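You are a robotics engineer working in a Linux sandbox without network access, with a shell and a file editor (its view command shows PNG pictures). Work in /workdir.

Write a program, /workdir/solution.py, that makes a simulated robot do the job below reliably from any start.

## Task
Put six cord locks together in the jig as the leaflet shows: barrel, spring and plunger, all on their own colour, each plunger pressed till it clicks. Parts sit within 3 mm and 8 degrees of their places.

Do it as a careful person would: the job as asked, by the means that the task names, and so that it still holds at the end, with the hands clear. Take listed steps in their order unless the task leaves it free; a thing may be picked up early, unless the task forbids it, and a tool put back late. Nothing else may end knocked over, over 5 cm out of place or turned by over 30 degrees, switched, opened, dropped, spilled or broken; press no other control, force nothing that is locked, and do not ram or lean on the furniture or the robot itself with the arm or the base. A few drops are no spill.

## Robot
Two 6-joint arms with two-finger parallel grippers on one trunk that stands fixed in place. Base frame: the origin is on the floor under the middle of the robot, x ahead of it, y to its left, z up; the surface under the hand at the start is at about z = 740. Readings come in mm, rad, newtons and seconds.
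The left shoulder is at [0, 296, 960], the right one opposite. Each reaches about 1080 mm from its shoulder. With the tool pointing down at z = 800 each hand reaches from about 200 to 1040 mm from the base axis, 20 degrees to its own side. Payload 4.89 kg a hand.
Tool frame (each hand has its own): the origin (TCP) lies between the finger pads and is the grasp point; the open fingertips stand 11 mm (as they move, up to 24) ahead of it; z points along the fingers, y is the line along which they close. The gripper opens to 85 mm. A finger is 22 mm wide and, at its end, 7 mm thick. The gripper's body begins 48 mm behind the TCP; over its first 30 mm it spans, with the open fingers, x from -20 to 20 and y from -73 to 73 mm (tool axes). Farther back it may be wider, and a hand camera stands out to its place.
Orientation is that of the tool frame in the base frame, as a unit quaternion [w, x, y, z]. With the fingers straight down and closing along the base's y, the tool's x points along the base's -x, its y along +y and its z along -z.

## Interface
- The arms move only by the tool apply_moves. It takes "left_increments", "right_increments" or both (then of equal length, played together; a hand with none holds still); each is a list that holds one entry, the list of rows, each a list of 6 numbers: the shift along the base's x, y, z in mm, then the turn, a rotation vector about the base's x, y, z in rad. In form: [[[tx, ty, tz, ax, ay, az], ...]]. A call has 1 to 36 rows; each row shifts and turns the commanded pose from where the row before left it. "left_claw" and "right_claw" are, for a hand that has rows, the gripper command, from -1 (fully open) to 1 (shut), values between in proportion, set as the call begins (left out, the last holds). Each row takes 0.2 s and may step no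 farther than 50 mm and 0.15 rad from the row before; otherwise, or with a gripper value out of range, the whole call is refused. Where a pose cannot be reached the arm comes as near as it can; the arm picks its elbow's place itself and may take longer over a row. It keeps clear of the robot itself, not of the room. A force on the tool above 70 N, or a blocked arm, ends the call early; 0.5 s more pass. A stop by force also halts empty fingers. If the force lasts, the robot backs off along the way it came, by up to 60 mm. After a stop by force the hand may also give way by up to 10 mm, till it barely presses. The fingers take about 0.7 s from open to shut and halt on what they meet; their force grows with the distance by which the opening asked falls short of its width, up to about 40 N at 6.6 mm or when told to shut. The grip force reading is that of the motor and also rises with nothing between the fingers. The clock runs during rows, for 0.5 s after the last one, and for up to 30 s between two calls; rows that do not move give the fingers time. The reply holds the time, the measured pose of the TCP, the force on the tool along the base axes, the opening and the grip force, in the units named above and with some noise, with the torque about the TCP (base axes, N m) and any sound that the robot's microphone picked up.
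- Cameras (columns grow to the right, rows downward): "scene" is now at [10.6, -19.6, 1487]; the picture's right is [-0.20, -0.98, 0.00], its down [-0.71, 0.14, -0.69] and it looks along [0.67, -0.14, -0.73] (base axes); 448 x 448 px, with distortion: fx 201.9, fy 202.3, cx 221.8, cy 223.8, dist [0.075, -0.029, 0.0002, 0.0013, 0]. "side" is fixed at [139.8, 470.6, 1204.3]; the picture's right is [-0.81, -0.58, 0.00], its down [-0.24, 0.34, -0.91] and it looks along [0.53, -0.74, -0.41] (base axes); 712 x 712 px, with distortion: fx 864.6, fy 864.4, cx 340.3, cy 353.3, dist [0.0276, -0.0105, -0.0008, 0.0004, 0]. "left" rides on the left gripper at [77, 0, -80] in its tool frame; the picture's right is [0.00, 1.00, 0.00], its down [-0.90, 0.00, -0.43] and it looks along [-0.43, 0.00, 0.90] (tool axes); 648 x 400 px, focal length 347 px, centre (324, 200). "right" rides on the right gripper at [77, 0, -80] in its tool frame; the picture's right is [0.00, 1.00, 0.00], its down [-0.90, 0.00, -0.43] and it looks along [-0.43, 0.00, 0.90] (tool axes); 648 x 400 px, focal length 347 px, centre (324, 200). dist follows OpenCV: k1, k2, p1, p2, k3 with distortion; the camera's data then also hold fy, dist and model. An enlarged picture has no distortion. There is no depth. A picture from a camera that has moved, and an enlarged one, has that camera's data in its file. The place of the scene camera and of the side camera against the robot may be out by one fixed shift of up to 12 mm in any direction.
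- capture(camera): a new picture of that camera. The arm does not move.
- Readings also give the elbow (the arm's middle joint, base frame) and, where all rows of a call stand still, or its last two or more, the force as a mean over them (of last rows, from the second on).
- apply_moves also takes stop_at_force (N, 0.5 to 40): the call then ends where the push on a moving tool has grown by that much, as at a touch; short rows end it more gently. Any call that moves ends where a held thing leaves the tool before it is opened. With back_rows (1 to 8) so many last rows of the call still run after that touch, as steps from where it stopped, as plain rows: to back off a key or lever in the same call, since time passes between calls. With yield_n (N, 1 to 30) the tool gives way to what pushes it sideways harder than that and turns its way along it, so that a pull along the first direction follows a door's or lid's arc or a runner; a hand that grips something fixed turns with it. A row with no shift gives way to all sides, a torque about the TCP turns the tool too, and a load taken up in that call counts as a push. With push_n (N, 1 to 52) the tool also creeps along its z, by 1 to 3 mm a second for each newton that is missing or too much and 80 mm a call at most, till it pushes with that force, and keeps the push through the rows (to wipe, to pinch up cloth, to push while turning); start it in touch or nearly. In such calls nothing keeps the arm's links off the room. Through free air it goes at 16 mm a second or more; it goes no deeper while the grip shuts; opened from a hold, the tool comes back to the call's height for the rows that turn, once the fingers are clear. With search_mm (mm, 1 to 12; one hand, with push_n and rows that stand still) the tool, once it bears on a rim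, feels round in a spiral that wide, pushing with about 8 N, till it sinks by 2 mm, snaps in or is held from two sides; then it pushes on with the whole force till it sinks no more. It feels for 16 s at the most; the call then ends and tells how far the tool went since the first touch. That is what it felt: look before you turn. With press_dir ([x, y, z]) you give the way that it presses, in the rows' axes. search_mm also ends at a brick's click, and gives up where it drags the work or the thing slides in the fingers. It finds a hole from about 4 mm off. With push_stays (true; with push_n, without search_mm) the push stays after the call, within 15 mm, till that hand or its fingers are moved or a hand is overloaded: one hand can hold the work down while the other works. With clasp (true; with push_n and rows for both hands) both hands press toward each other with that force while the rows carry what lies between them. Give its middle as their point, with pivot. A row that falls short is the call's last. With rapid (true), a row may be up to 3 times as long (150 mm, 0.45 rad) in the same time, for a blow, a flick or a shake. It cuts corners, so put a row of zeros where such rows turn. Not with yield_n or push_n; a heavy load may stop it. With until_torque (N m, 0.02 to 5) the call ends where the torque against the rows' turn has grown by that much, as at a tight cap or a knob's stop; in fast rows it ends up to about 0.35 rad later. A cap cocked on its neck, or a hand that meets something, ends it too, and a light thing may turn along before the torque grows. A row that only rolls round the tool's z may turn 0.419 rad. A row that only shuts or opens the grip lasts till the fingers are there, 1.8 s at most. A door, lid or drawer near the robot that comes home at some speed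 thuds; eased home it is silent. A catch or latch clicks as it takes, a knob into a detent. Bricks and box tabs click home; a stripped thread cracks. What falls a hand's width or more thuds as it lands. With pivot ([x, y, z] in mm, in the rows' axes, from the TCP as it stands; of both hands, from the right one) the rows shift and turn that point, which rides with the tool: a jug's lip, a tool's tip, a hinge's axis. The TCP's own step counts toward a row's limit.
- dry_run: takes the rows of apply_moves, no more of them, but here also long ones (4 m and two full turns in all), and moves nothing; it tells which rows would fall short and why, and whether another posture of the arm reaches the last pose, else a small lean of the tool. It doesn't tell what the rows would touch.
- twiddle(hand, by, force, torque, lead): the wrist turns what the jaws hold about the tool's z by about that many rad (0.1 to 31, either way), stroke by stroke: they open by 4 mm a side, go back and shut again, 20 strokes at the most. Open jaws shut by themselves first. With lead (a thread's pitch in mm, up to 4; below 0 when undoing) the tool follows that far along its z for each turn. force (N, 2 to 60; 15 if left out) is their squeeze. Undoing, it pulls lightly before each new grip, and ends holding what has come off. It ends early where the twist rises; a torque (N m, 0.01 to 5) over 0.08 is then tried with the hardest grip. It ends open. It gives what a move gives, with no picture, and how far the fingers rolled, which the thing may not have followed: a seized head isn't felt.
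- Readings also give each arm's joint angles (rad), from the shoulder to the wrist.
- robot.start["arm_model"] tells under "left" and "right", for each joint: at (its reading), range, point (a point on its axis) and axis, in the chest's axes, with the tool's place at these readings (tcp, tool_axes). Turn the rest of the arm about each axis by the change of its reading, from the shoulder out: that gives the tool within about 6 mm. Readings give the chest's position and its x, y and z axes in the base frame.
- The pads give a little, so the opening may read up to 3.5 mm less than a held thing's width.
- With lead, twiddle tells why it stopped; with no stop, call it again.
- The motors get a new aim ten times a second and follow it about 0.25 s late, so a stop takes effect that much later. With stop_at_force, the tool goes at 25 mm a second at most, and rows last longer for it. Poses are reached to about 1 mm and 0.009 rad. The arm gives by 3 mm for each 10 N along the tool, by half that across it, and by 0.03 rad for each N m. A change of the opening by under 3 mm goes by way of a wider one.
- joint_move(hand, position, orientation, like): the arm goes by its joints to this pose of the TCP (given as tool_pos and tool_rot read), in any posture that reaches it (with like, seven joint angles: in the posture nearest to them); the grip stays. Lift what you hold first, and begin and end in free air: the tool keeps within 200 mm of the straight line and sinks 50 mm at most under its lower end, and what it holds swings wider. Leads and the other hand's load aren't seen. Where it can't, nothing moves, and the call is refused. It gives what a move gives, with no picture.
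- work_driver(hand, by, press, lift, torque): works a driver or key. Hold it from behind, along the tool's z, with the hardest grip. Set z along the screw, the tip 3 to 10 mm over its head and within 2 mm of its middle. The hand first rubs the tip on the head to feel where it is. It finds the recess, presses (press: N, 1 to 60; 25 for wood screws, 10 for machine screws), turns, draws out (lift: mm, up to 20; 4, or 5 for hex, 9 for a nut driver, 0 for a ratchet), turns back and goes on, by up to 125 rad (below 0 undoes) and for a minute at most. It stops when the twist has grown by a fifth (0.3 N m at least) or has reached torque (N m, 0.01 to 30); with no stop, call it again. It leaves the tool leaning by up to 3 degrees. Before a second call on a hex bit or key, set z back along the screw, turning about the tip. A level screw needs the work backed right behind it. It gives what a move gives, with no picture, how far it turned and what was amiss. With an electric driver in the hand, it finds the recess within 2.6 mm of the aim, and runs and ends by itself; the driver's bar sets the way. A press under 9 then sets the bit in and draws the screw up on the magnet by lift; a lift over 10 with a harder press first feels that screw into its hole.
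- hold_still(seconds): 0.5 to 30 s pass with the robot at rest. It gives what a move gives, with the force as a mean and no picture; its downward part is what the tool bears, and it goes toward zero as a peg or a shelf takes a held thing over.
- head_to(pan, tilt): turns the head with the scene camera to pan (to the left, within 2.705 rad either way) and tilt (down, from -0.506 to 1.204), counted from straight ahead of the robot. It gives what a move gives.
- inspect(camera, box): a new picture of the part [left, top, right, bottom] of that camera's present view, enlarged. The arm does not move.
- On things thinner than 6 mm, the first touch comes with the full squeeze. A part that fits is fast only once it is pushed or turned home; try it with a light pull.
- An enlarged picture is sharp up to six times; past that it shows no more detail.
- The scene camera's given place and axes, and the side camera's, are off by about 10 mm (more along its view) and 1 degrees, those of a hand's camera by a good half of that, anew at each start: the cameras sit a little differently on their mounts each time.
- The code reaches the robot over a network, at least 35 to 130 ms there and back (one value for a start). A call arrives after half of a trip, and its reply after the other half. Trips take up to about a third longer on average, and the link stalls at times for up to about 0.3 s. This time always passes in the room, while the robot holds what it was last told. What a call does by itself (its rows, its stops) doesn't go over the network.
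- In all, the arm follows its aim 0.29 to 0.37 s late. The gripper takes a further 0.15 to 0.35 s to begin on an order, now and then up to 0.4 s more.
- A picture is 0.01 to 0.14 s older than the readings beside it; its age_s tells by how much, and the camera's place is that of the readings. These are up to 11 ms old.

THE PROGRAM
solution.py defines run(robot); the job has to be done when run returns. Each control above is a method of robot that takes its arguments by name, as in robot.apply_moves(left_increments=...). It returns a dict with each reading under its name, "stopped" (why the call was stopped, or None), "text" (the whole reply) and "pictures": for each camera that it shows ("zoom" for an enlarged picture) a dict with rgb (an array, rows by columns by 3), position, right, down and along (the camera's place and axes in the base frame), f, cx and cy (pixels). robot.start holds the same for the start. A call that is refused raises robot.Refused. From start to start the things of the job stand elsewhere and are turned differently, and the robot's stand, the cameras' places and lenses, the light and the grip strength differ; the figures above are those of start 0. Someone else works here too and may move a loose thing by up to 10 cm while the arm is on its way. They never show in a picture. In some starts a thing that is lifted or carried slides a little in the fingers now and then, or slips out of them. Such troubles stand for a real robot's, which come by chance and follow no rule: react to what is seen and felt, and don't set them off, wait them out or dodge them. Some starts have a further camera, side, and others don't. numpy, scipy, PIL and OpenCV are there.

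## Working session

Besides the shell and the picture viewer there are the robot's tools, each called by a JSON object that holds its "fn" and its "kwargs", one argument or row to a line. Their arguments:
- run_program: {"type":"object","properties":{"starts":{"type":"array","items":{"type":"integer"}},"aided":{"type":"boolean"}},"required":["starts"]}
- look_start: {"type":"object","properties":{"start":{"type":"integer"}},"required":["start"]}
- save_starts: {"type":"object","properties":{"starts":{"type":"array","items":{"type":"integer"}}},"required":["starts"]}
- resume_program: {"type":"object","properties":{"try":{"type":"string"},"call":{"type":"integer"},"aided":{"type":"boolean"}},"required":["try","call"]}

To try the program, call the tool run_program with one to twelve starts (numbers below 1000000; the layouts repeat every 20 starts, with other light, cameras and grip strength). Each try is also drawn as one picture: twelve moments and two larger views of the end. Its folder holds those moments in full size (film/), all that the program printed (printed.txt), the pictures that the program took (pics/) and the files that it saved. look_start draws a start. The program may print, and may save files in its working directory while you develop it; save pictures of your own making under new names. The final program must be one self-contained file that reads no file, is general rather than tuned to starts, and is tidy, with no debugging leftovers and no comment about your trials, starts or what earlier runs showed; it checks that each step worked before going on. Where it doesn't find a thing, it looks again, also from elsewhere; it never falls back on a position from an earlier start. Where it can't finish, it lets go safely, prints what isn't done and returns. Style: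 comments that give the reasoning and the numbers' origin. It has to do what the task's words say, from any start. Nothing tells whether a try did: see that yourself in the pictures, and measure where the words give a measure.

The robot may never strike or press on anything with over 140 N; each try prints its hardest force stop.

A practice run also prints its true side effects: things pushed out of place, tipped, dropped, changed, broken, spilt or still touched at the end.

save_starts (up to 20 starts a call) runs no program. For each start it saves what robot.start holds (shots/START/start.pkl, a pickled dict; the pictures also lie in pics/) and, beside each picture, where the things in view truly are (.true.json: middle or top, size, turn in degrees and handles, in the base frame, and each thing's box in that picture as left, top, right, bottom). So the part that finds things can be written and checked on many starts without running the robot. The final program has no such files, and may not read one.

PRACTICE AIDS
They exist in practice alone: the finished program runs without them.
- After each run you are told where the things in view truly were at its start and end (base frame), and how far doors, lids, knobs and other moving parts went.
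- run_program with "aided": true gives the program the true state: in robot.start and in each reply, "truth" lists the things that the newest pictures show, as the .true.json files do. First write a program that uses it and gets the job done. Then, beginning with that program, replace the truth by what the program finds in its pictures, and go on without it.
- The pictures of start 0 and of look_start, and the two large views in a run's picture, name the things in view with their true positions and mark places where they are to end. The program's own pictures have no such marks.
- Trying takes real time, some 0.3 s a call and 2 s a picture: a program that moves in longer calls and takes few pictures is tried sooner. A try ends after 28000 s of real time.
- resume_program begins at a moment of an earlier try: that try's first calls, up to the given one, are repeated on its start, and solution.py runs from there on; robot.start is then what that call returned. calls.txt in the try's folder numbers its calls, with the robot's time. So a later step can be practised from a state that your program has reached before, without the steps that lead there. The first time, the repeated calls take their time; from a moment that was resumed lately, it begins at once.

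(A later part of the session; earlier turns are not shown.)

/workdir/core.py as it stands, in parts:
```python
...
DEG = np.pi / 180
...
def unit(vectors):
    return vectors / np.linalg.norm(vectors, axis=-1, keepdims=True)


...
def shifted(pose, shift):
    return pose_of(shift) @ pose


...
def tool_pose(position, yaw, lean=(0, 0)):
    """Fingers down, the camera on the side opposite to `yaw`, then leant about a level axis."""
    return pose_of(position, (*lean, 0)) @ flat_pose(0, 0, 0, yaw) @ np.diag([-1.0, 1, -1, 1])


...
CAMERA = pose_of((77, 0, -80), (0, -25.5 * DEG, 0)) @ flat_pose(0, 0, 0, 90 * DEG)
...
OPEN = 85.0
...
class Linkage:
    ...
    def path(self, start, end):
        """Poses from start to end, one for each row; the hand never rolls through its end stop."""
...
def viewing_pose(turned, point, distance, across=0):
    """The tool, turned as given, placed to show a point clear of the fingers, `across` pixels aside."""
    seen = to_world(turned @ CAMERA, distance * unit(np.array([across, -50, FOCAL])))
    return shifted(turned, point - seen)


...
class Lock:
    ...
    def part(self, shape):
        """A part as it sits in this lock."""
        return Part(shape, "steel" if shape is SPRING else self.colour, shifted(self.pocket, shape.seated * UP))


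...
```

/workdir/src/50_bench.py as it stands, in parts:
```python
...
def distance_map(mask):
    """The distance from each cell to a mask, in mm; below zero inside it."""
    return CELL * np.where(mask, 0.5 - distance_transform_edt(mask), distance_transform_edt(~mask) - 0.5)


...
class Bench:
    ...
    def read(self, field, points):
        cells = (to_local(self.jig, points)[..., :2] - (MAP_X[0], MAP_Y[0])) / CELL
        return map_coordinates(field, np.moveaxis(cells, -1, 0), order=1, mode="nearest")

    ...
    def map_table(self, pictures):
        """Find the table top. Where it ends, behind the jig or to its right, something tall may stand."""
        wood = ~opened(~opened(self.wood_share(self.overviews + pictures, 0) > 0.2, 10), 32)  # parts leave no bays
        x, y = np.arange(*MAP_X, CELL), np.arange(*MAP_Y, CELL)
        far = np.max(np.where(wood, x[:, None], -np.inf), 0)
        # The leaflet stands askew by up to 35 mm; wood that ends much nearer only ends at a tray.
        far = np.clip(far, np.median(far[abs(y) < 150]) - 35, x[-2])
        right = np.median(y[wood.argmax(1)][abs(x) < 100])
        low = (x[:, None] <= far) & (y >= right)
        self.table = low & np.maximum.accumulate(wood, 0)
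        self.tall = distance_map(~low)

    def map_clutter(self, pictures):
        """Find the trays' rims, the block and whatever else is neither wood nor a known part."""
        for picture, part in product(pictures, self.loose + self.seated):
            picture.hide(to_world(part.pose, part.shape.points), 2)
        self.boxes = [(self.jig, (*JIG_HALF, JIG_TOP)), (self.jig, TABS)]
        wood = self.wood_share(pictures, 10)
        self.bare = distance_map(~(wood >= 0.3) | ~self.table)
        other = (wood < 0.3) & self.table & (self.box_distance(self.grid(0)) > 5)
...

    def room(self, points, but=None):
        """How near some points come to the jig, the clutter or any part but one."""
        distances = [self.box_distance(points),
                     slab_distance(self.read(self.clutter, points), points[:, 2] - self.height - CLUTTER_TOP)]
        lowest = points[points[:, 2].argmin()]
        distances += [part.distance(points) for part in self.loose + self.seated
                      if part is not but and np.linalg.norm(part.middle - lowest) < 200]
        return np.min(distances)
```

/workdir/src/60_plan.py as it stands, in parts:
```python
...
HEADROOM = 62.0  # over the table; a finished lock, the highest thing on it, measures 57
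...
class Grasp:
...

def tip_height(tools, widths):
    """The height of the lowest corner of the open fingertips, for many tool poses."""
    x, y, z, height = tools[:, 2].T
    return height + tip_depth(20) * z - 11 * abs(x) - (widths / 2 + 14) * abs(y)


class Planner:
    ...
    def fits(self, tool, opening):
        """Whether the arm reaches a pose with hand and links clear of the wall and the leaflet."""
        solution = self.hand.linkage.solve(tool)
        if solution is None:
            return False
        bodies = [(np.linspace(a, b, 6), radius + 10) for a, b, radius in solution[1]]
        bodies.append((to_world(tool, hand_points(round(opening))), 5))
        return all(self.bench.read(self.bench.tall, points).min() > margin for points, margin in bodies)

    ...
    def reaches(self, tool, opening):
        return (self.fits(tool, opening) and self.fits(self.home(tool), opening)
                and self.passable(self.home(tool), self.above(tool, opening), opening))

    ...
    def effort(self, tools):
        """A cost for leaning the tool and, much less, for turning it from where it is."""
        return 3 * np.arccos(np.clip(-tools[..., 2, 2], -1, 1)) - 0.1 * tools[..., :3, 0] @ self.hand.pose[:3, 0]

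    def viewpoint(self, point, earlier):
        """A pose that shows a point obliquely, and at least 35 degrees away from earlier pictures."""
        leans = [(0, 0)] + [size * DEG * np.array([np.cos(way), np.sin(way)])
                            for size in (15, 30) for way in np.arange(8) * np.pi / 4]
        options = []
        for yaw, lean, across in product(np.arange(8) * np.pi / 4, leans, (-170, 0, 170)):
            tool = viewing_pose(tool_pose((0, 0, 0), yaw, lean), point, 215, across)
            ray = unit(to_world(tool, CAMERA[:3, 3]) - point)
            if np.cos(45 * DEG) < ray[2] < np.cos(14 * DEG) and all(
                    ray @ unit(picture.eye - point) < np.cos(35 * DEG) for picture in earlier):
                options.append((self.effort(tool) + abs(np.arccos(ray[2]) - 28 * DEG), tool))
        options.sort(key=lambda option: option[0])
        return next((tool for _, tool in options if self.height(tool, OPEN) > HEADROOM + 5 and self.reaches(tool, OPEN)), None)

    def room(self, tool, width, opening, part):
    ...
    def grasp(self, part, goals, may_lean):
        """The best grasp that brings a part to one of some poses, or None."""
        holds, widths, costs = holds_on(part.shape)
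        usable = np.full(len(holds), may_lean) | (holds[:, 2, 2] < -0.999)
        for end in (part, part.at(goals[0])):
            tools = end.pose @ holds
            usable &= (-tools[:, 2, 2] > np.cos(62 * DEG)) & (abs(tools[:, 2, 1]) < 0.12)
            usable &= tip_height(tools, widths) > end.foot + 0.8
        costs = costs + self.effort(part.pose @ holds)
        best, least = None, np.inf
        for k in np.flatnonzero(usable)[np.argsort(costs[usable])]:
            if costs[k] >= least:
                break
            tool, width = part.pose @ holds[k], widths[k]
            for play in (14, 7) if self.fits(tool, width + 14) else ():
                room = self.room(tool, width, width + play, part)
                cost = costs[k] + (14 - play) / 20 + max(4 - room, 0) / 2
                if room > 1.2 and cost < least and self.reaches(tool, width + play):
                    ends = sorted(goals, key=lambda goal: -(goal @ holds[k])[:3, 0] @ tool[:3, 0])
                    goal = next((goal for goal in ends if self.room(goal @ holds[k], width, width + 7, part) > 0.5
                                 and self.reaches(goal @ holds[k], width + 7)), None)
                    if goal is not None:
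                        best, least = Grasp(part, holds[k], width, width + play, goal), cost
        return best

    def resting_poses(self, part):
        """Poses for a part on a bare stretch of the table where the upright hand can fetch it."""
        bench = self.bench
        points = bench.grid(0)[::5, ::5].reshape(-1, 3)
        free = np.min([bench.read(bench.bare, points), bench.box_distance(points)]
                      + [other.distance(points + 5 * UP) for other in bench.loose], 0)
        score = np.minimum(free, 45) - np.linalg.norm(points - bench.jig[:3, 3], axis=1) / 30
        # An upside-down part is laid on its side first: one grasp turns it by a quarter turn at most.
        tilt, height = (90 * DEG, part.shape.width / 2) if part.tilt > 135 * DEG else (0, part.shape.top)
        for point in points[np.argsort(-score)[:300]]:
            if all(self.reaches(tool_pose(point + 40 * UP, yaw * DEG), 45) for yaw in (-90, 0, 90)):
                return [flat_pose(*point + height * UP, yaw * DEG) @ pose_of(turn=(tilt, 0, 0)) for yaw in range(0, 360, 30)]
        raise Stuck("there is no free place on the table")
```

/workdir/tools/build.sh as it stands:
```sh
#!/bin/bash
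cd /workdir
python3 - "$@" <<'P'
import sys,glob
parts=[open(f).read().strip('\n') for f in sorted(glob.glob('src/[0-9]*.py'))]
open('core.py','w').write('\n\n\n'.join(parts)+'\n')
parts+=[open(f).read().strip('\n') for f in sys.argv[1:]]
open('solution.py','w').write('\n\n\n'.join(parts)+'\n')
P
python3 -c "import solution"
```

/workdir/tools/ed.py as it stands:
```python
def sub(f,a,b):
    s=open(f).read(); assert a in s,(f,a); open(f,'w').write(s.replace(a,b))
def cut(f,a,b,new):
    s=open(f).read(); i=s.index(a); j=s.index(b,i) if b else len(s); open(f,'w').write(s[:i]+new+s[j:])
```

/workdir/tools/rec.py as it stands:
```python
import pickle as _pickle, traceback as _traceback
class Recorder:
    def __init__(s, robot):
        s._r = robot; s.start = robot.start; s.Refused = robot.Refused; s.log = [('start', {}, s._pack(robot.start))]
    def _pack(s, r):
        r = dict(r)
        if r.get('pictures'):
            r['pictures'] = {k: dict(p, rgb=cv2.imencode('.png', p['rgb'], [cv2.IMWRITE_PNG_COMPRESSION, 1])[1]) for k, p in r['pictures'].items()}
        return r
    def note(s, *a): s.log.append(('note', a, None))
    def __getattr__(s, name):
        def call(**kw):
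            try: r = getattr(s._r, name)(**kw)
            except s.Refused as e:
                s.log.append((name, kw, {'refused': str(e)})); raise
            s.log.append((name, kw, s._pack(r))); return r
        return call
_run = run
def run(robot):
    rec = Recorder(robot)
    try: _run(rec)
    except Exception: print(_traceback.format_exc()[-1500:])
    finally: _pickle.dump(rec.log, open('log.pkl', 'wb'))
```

View /workdir/tmp/sheet.png

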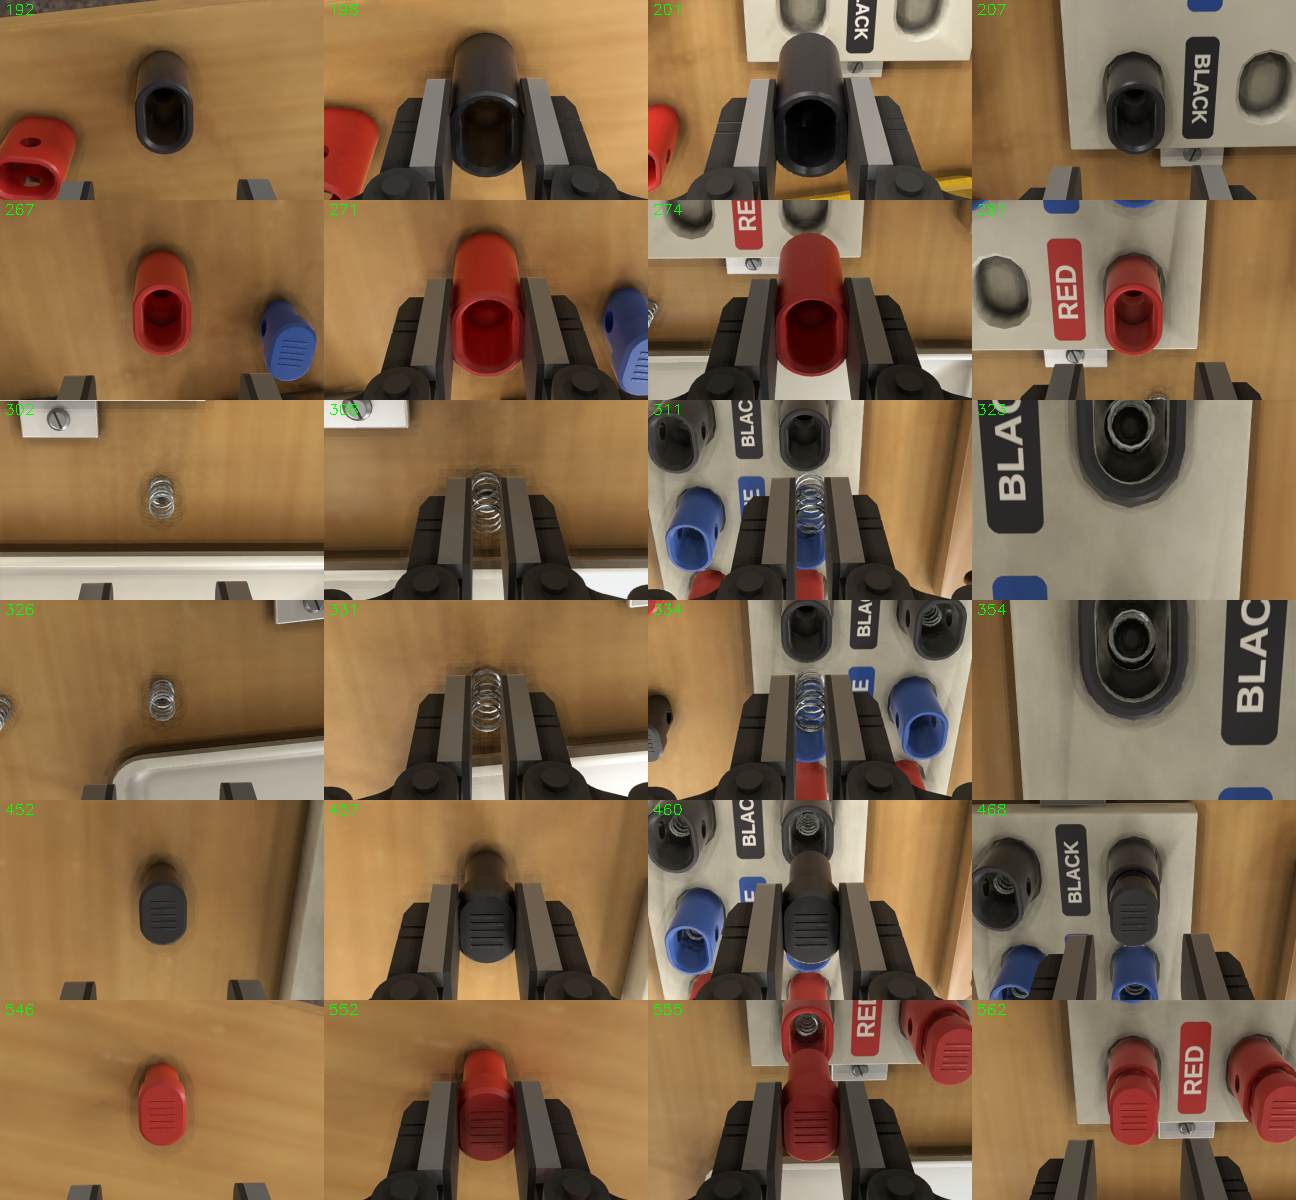

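```bash
cd /workdir; python3 - <<'E'
import sys; sys.path.insert(0,'tools')
from ed import *
f='src/50_bench.py'
sub(f,"""        self.tall = distance_map(~low)
""","""        self.tall = distance_map(~low)
        # The leaflet leans back by 68 mm for each 100 of height; bottles and boxes stand beyond 215.
        self.taller = distance_map((x[:, None] > np.clip(215, far, far + 60)) | (y < right))

    def leeway(self, points):
        \"\"\"How near some points come to the wall, the leaflet or what stands beside it.\"\"\"
        height = np.clip((points[:, 2] - self.height) / 100, 0, 1)
        return np.min((1 - height) * self.read(self.tall, points) + height * self.read(self.taller, points))
""")
f='src/60_plan.py'
sub(f,"all(self.bench.read(self.bench.tall, points).min() > margin for points, margin in bodies)","all(self.bench.leeway(points) > margin for points, margin in bodies)")
cut(f,"    def viewpoint(","    def room(",'''    def viewpoint(self, point, earlier):
        """A pose that shows a point obliquely and, if the arm can, 35 degrees away from earlier views."""
        tools, rays, costs = viewpoints()
        for picture in earlier:
            apart = np.arccos(np.clip(rays @ unit(picture.eye - point), -1, 1))
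            costs = costs + np.interp(apart, np.array([15, 20, 35]) * DEG, (1e3, 3, 0))
        costs = costs + self.effort(tools)
        for k in np.argsort(costs)[:np.sum(costs < 100)]:
            tool = shifted(tools[k], point)
            if self.height(tool, OPEN) > HEADROOM + 5 and self.reaches(tool, OPEN):
                return tool
        return None

''')
sub(f,"def tip_height(",'''@cache
def viewpoints():
    """Poses that show the origin from 14 to 50 degrees off the vertical, their rays, and costs."""
    leans = [(0, 0)] + [size * DEG * np.array([np.cos(way), np.sin(way)])
                        for size in (15, 30, 45) for way in np.arange(8) * np.pi / 4]
    tools = np.array([viewing_pose(tool_pose((0, 0, 0), yaw, lean), np.zeros(3), distance, across) for
                      yaw, lean, distance, across in product(np.arange(8) * np.pi / 4, leans, (215, 280), (-170, 0, 170))])
    eyes = (tools @ CAMERA)[:, :3, 3]
    slant = np.arccos(unit(eyes)[:, 2])
    costs = abs(slant - 28 * DEG) + (np.linalg.norm(eyes, axis=1) - 215) / 60
    usable = abs(slant - 32 * DEG) < 18 * DEG
    return tools[usable], unit(eyes)[usable], costs[usable]


def tip_height(''')
cut(f,"        best, least = None, np.inf\n","    def resting_poses(",'''        best, least, hopeless = None, np.inf, set()
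        for k in np.flatnonzero(usable)[np.argsort(costs[usable])]:
            if costs[k] >= least:
                break
            tool, width, attitude = part.pose @ holds[k], widths[k], holds[k, :3, :3].round(3).tobytes()
            if attitude in hopeless:
                continue
            cost, play = min((costs[k] + (14 - play) / 20 + np.interp(self.room(tool, width, width + play, part),
                                                                      (1.1, 1.2, 4), (1e3, 1.4, 0)), play) for play in (14, 7))
            if cost < min(least, 100):
                ends = sorted(goals, key=lambda goal: -(goal @ holds[k])[:3, 0] @ tool[:3, 0])
                goal = next((goal for goal in ends if self.room(goal @ holds[k], width, width + 7, part) > 0.5
                             and self.reaches(goal @ holds[k], width + 7)), None) if self.reaches(tool, width + play) else None
                if goal is None:
                    hopeless.add(attitude)
                else:
                    best, least = Grasp(part, holds[k], width, width + play, goal), cost
        return best

''')
E
tools/build.sh tools/rec.py; cat tmp/pl1.py
```

```text
import sys,time; sys.path.insert(0,'tools')
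from logs import *
from core import *
from multiprocessing import Pool
cv2.setNumThreads(1)
SH={'lock barrel':BARREL,'barrel spring':SPRING,'oval plunger':PLUNGER}
class R: pass
def work(path):
    S=Set(path); Ps=S.pics['survey']; B=Bench(S.jig,S.pics['over']); r=R(); r.start=S.start; H=Hand(r); PL=Planner(H,B)
    out=[path[-2:]+' survey '+''.join('%d'%next((i for i,k in enumerate((1,.9,.8,.7)) if PL.reaches(tool_pose(to_world(B.jig,(x*k,y*k,170)),0),OPEN)),9) for y in(-225,-70,90,255) for x in(-175,-55,65))]
    B.map_table(Ps)
    B.loose=[Part(SH[t['name']],'x',flat_pose(*t['centre'],(t['yaw']+t['tilt'])*DEG)@pose_of(turn=(t['tilt']*DEG,0,0))) for t in S.truth.values()]
    B.map_clutter(Ps); tt=0
    for p in B.loose:
        t0=time.time(); v=PL.viewpoint(p.middle,[]); e=R()
        if v is not None: e.eye=to_world(v,CAMERA[:3,3]); v=PL.viewpoint(p.middle,[e])
        seat=S.jig@flat_pose(26,0,{SPRING:42}.get(p.shape,p.shape.seated),90*DEG)
        g=PL.grasp(p,[seat@flat_pose(0,0,0,y*DEG) for y in range(0,360,15 if p.shape is SPRING else 180)],False) if p.tilt<.1 else None
        m='direct'
        if g is None: g=PL.grasp(p,PL.resting_poses(p),True); m='ferry'
        dt=time.time()-t0
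        if g is None or m=='ferry' or v is None or abs(g.hold[0,3])+abs(g.hold[1,3])>0 or g.opening-g.width<10:
            out.append('   %s %s %s view %s %.1fs '%(p.shape.name,to_local(B.jig,p.middle).round(),m,v is not None,dt)+(str((np.round(yaw_and_lean(p.pose@g.hold)[1]/DEG),g.hold[:3,3].round(1),g.width,g.opening,to_local(B.jig,g.goal[:3,3]).round())).replace('array','').replace('np.float64','') if g else 'NONE'))
    return '\n'.join(out)
print('\n'.join(Pool(2).map(work,sorted(glob.glob('runs/00[78]_*')))))
```

```bash
cd /workdir; time python3 tmp/pl1.py 2>&1 | cut -c1-170
```

```text
29 survey 001000000001
   spring [-26. -51.  11.] ferry view True 0.2s NONE
   spring [-72.   8.   5.] ferry view True 0.3s NONE
   barrel [ 43. 342.  18.] ferry view True 0.3s (([  8., -12.]), ([-6.3,  0. , 26.4]), np.int64(20), np.int64(34), ([100., -90.,  18.]))
   spring [ 28. -51.  11.] ferry view True 0.2s NONE
   plunger [-197. -264.   14.] ferry view True 0.2s (([-15.,  -2.]), ([-6.3,  0. , 28.4]), np.int64(17), np.int64(31), ([100., -90.,  14.]))
31 survey 100000000000
   barrel [-220.   44.   18.] ferry view True 0.3s (([-13.,   7.]), ([-6.3,  0. , 26.4]), np.int64(20), np.int64(34), ([ 100., -100.,   18.]))
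   spring [-175. -161.   10.] ferry view True 0.9s (([ 1., 25.]), ([ -0. , -10.2,  22.4]), (9.4), (23.4), ([ 100., -100.,   10.]))
   plunger [ 146. -283.   14.] ferry view True 0.3s (([-10., -11.]), ([ 6.3, -0. , 28.4]), np.int64(17), np.int64(31), ([ 100., -100.,   14.]))
   plunger [ 123. -348.   14.] ferry view True 0.7s (([-25.,  -4.]), ([-10.2,   0. ,  26.9]), np.int64(17), np.int64(31), ([ 100., -100.,   14.]))
   plunger [-109. -107.   14.] ferry view True 0.5s (([ 2., 15.]), ([-4.8,  0. , 28.4]), np.int64(17), np.int64(31), ([ 100., -100.,   14.]))
20 survey 000000000000
23 survey 000000000000
   spring [-37.  86.  10.] direct view True 19.0s (([ 0., -0.]), ([-7.8,  4.5, 20.2]), (9.4), (23.4), ([26., -0., 42.]))
   spring [ 110. -232.   10.] ferry view True 0.7s (([ -4., -15.]), ([-6. ,  1.6, 23.9]), (9.4), (23.4), ([100.,  30.,  10.]))
   plunger [-149. -347.   14.] ferry view True 0.5s (([-25.,   1.]), ([ -0. , -10.1,  26.7]), np.int64(25), np.int64(39), ([100.,  30.,  14.]))
   plunger [-227. -272.   14.] ferry view True 0.3s (([-12.,   9.]), ([-6.3,  0. , 28.4]), np.int64(17), np.int64(31), ([100.,  30.,  14.]))
25 survey 112000000000
   spring [-83. -66.  10.] direct view True 2.1s (([ 0., -0.]), ([ 0. ,  0. , 26.2]), (9.4), (16.4), ([26.,  0., 42.]))
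   plunger [ -76. -341.   14.] ferry view True 0.6s (([-25.,   1.]), ([ -0. , -10.1,  26.7]), np.int64(25), np.int64(39), ([140.,  30.,  14.]))
28 survey 000000000000
   spring [ 109. -262.   10.] ferry view True 17.3s (([-12.,   9.]), ([ 8. , -4.6, 25.4]), (9.4), (16.4), ([ 90., 110.,  10.]))
   spring [-74. -27.   5.] ferry view True 0.4s NONE
   plunger [  63. -236.   18.] ferry view True 0.5s (([-15.,  -0.]), ([-6.3,  0. , 28.4]), np.int64(17), np.int64(31), ([ 90., 110.,  14.]))
   plunger [-136. -351.   14.] ferry view True 1.0s (([-30.,  18.]), ([ -0. , -13.7,  24.6]), np.int64(25), np.int64(39), ([ 90., 110.,  14.]))
30 survey 000000000000
   spring [ 2. 91. 14.] direct view True 4.5s (([ 0., -0.]), ([-1.2, -4.3, 26.2]), (9.4), (23.4), ([26., -0., 42.]))
   barrel [114. 304.  18.] ferry view True 0.5s (([  3., -15.]), ([-0. , -6.1, 25.9]), np.int64(28), np.int64(42), ([-180., -190.,   18.]))
   barrel [158. 350.  18.] ferry view True 0.6s (([  0., -35.]), ([ -0. , -13.6,  22.4]), np.int64(28), np.int64(42), ([-180., -190.,   18.]))
   spring [-165. -346.   10.] ferry view True 1.4s (([-20., -15.]), ([-9.9,  2.6, 22.4]), (9.4), (23.4), ([-180., -190.,   10.]))
   plunger [ 175. -227.   14.] ferry view True 0.6s (([-14., -21.]), ([ -0. , -10.1,  26.7]), np.int64(25), np.int64(39), ([-180., -190.,   14.]))
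33 survey 001000000000
   spring [-210.  -27.    5.] ferry view True 0.3s (([-18., -41.]), ([ 0. , 21.6, 17.6]), (9.4), (23.4), ([100.,  80.,  10.]))
   plunger [   3. -304.   18.] ferry view True 0.5s (([-25.,  -1.]), ([ 0. , 10.1, 26.7]), np.int64(25), np.int64(39), ([100.,  80.,  14.]))
   plunger [  58. -292.   18.] ferry view True 0.4s (([-19., -30.]), ([13.9, -0. , 24.8]), np.int64(17), np.int64(31), ([100.,  80.,  14.]))
34 survey 000000000000
   spring [ -75. -361.   10.] ferry view True 1.1s (([-19., -16.]), ([-2.6,  9.9, 22.4]), (9.4), (23.4), ([130.,  30.,  10.]))
35 survey 001000000001
   spring [-172. -265.   10.] ferry view True 0.8s (([ -5., -14.]), ([-1.6,  6.1, 23.9]), (9.4), (23.4), ([100.,  40.,  10.]))
   barrel [115. 214.  18.] ferry view True 0.2s (([14., -5.]), ([ 6.3, -0. , 26.4]), np.int64(20), np.int64(34), ([100.,  40.,  18.]))
   plunger [-136. -347.   14.] ferry view True 0.5s (([-27., -22.]), ([13.9, -0. , 24.8]), np.int64(17), np.int64(31), ([100.,  40.,  14.]))
   plunger [ 154. -285.   14.] ferry view True 0.3s (([-19., -16.]), ([10.2, -0. , 26.9]), np.int64(17), np.int64(31), ([100.,  40.,  14.]))
real	2m4.029s
user	3m12.344s
sys	0m1.466s
```

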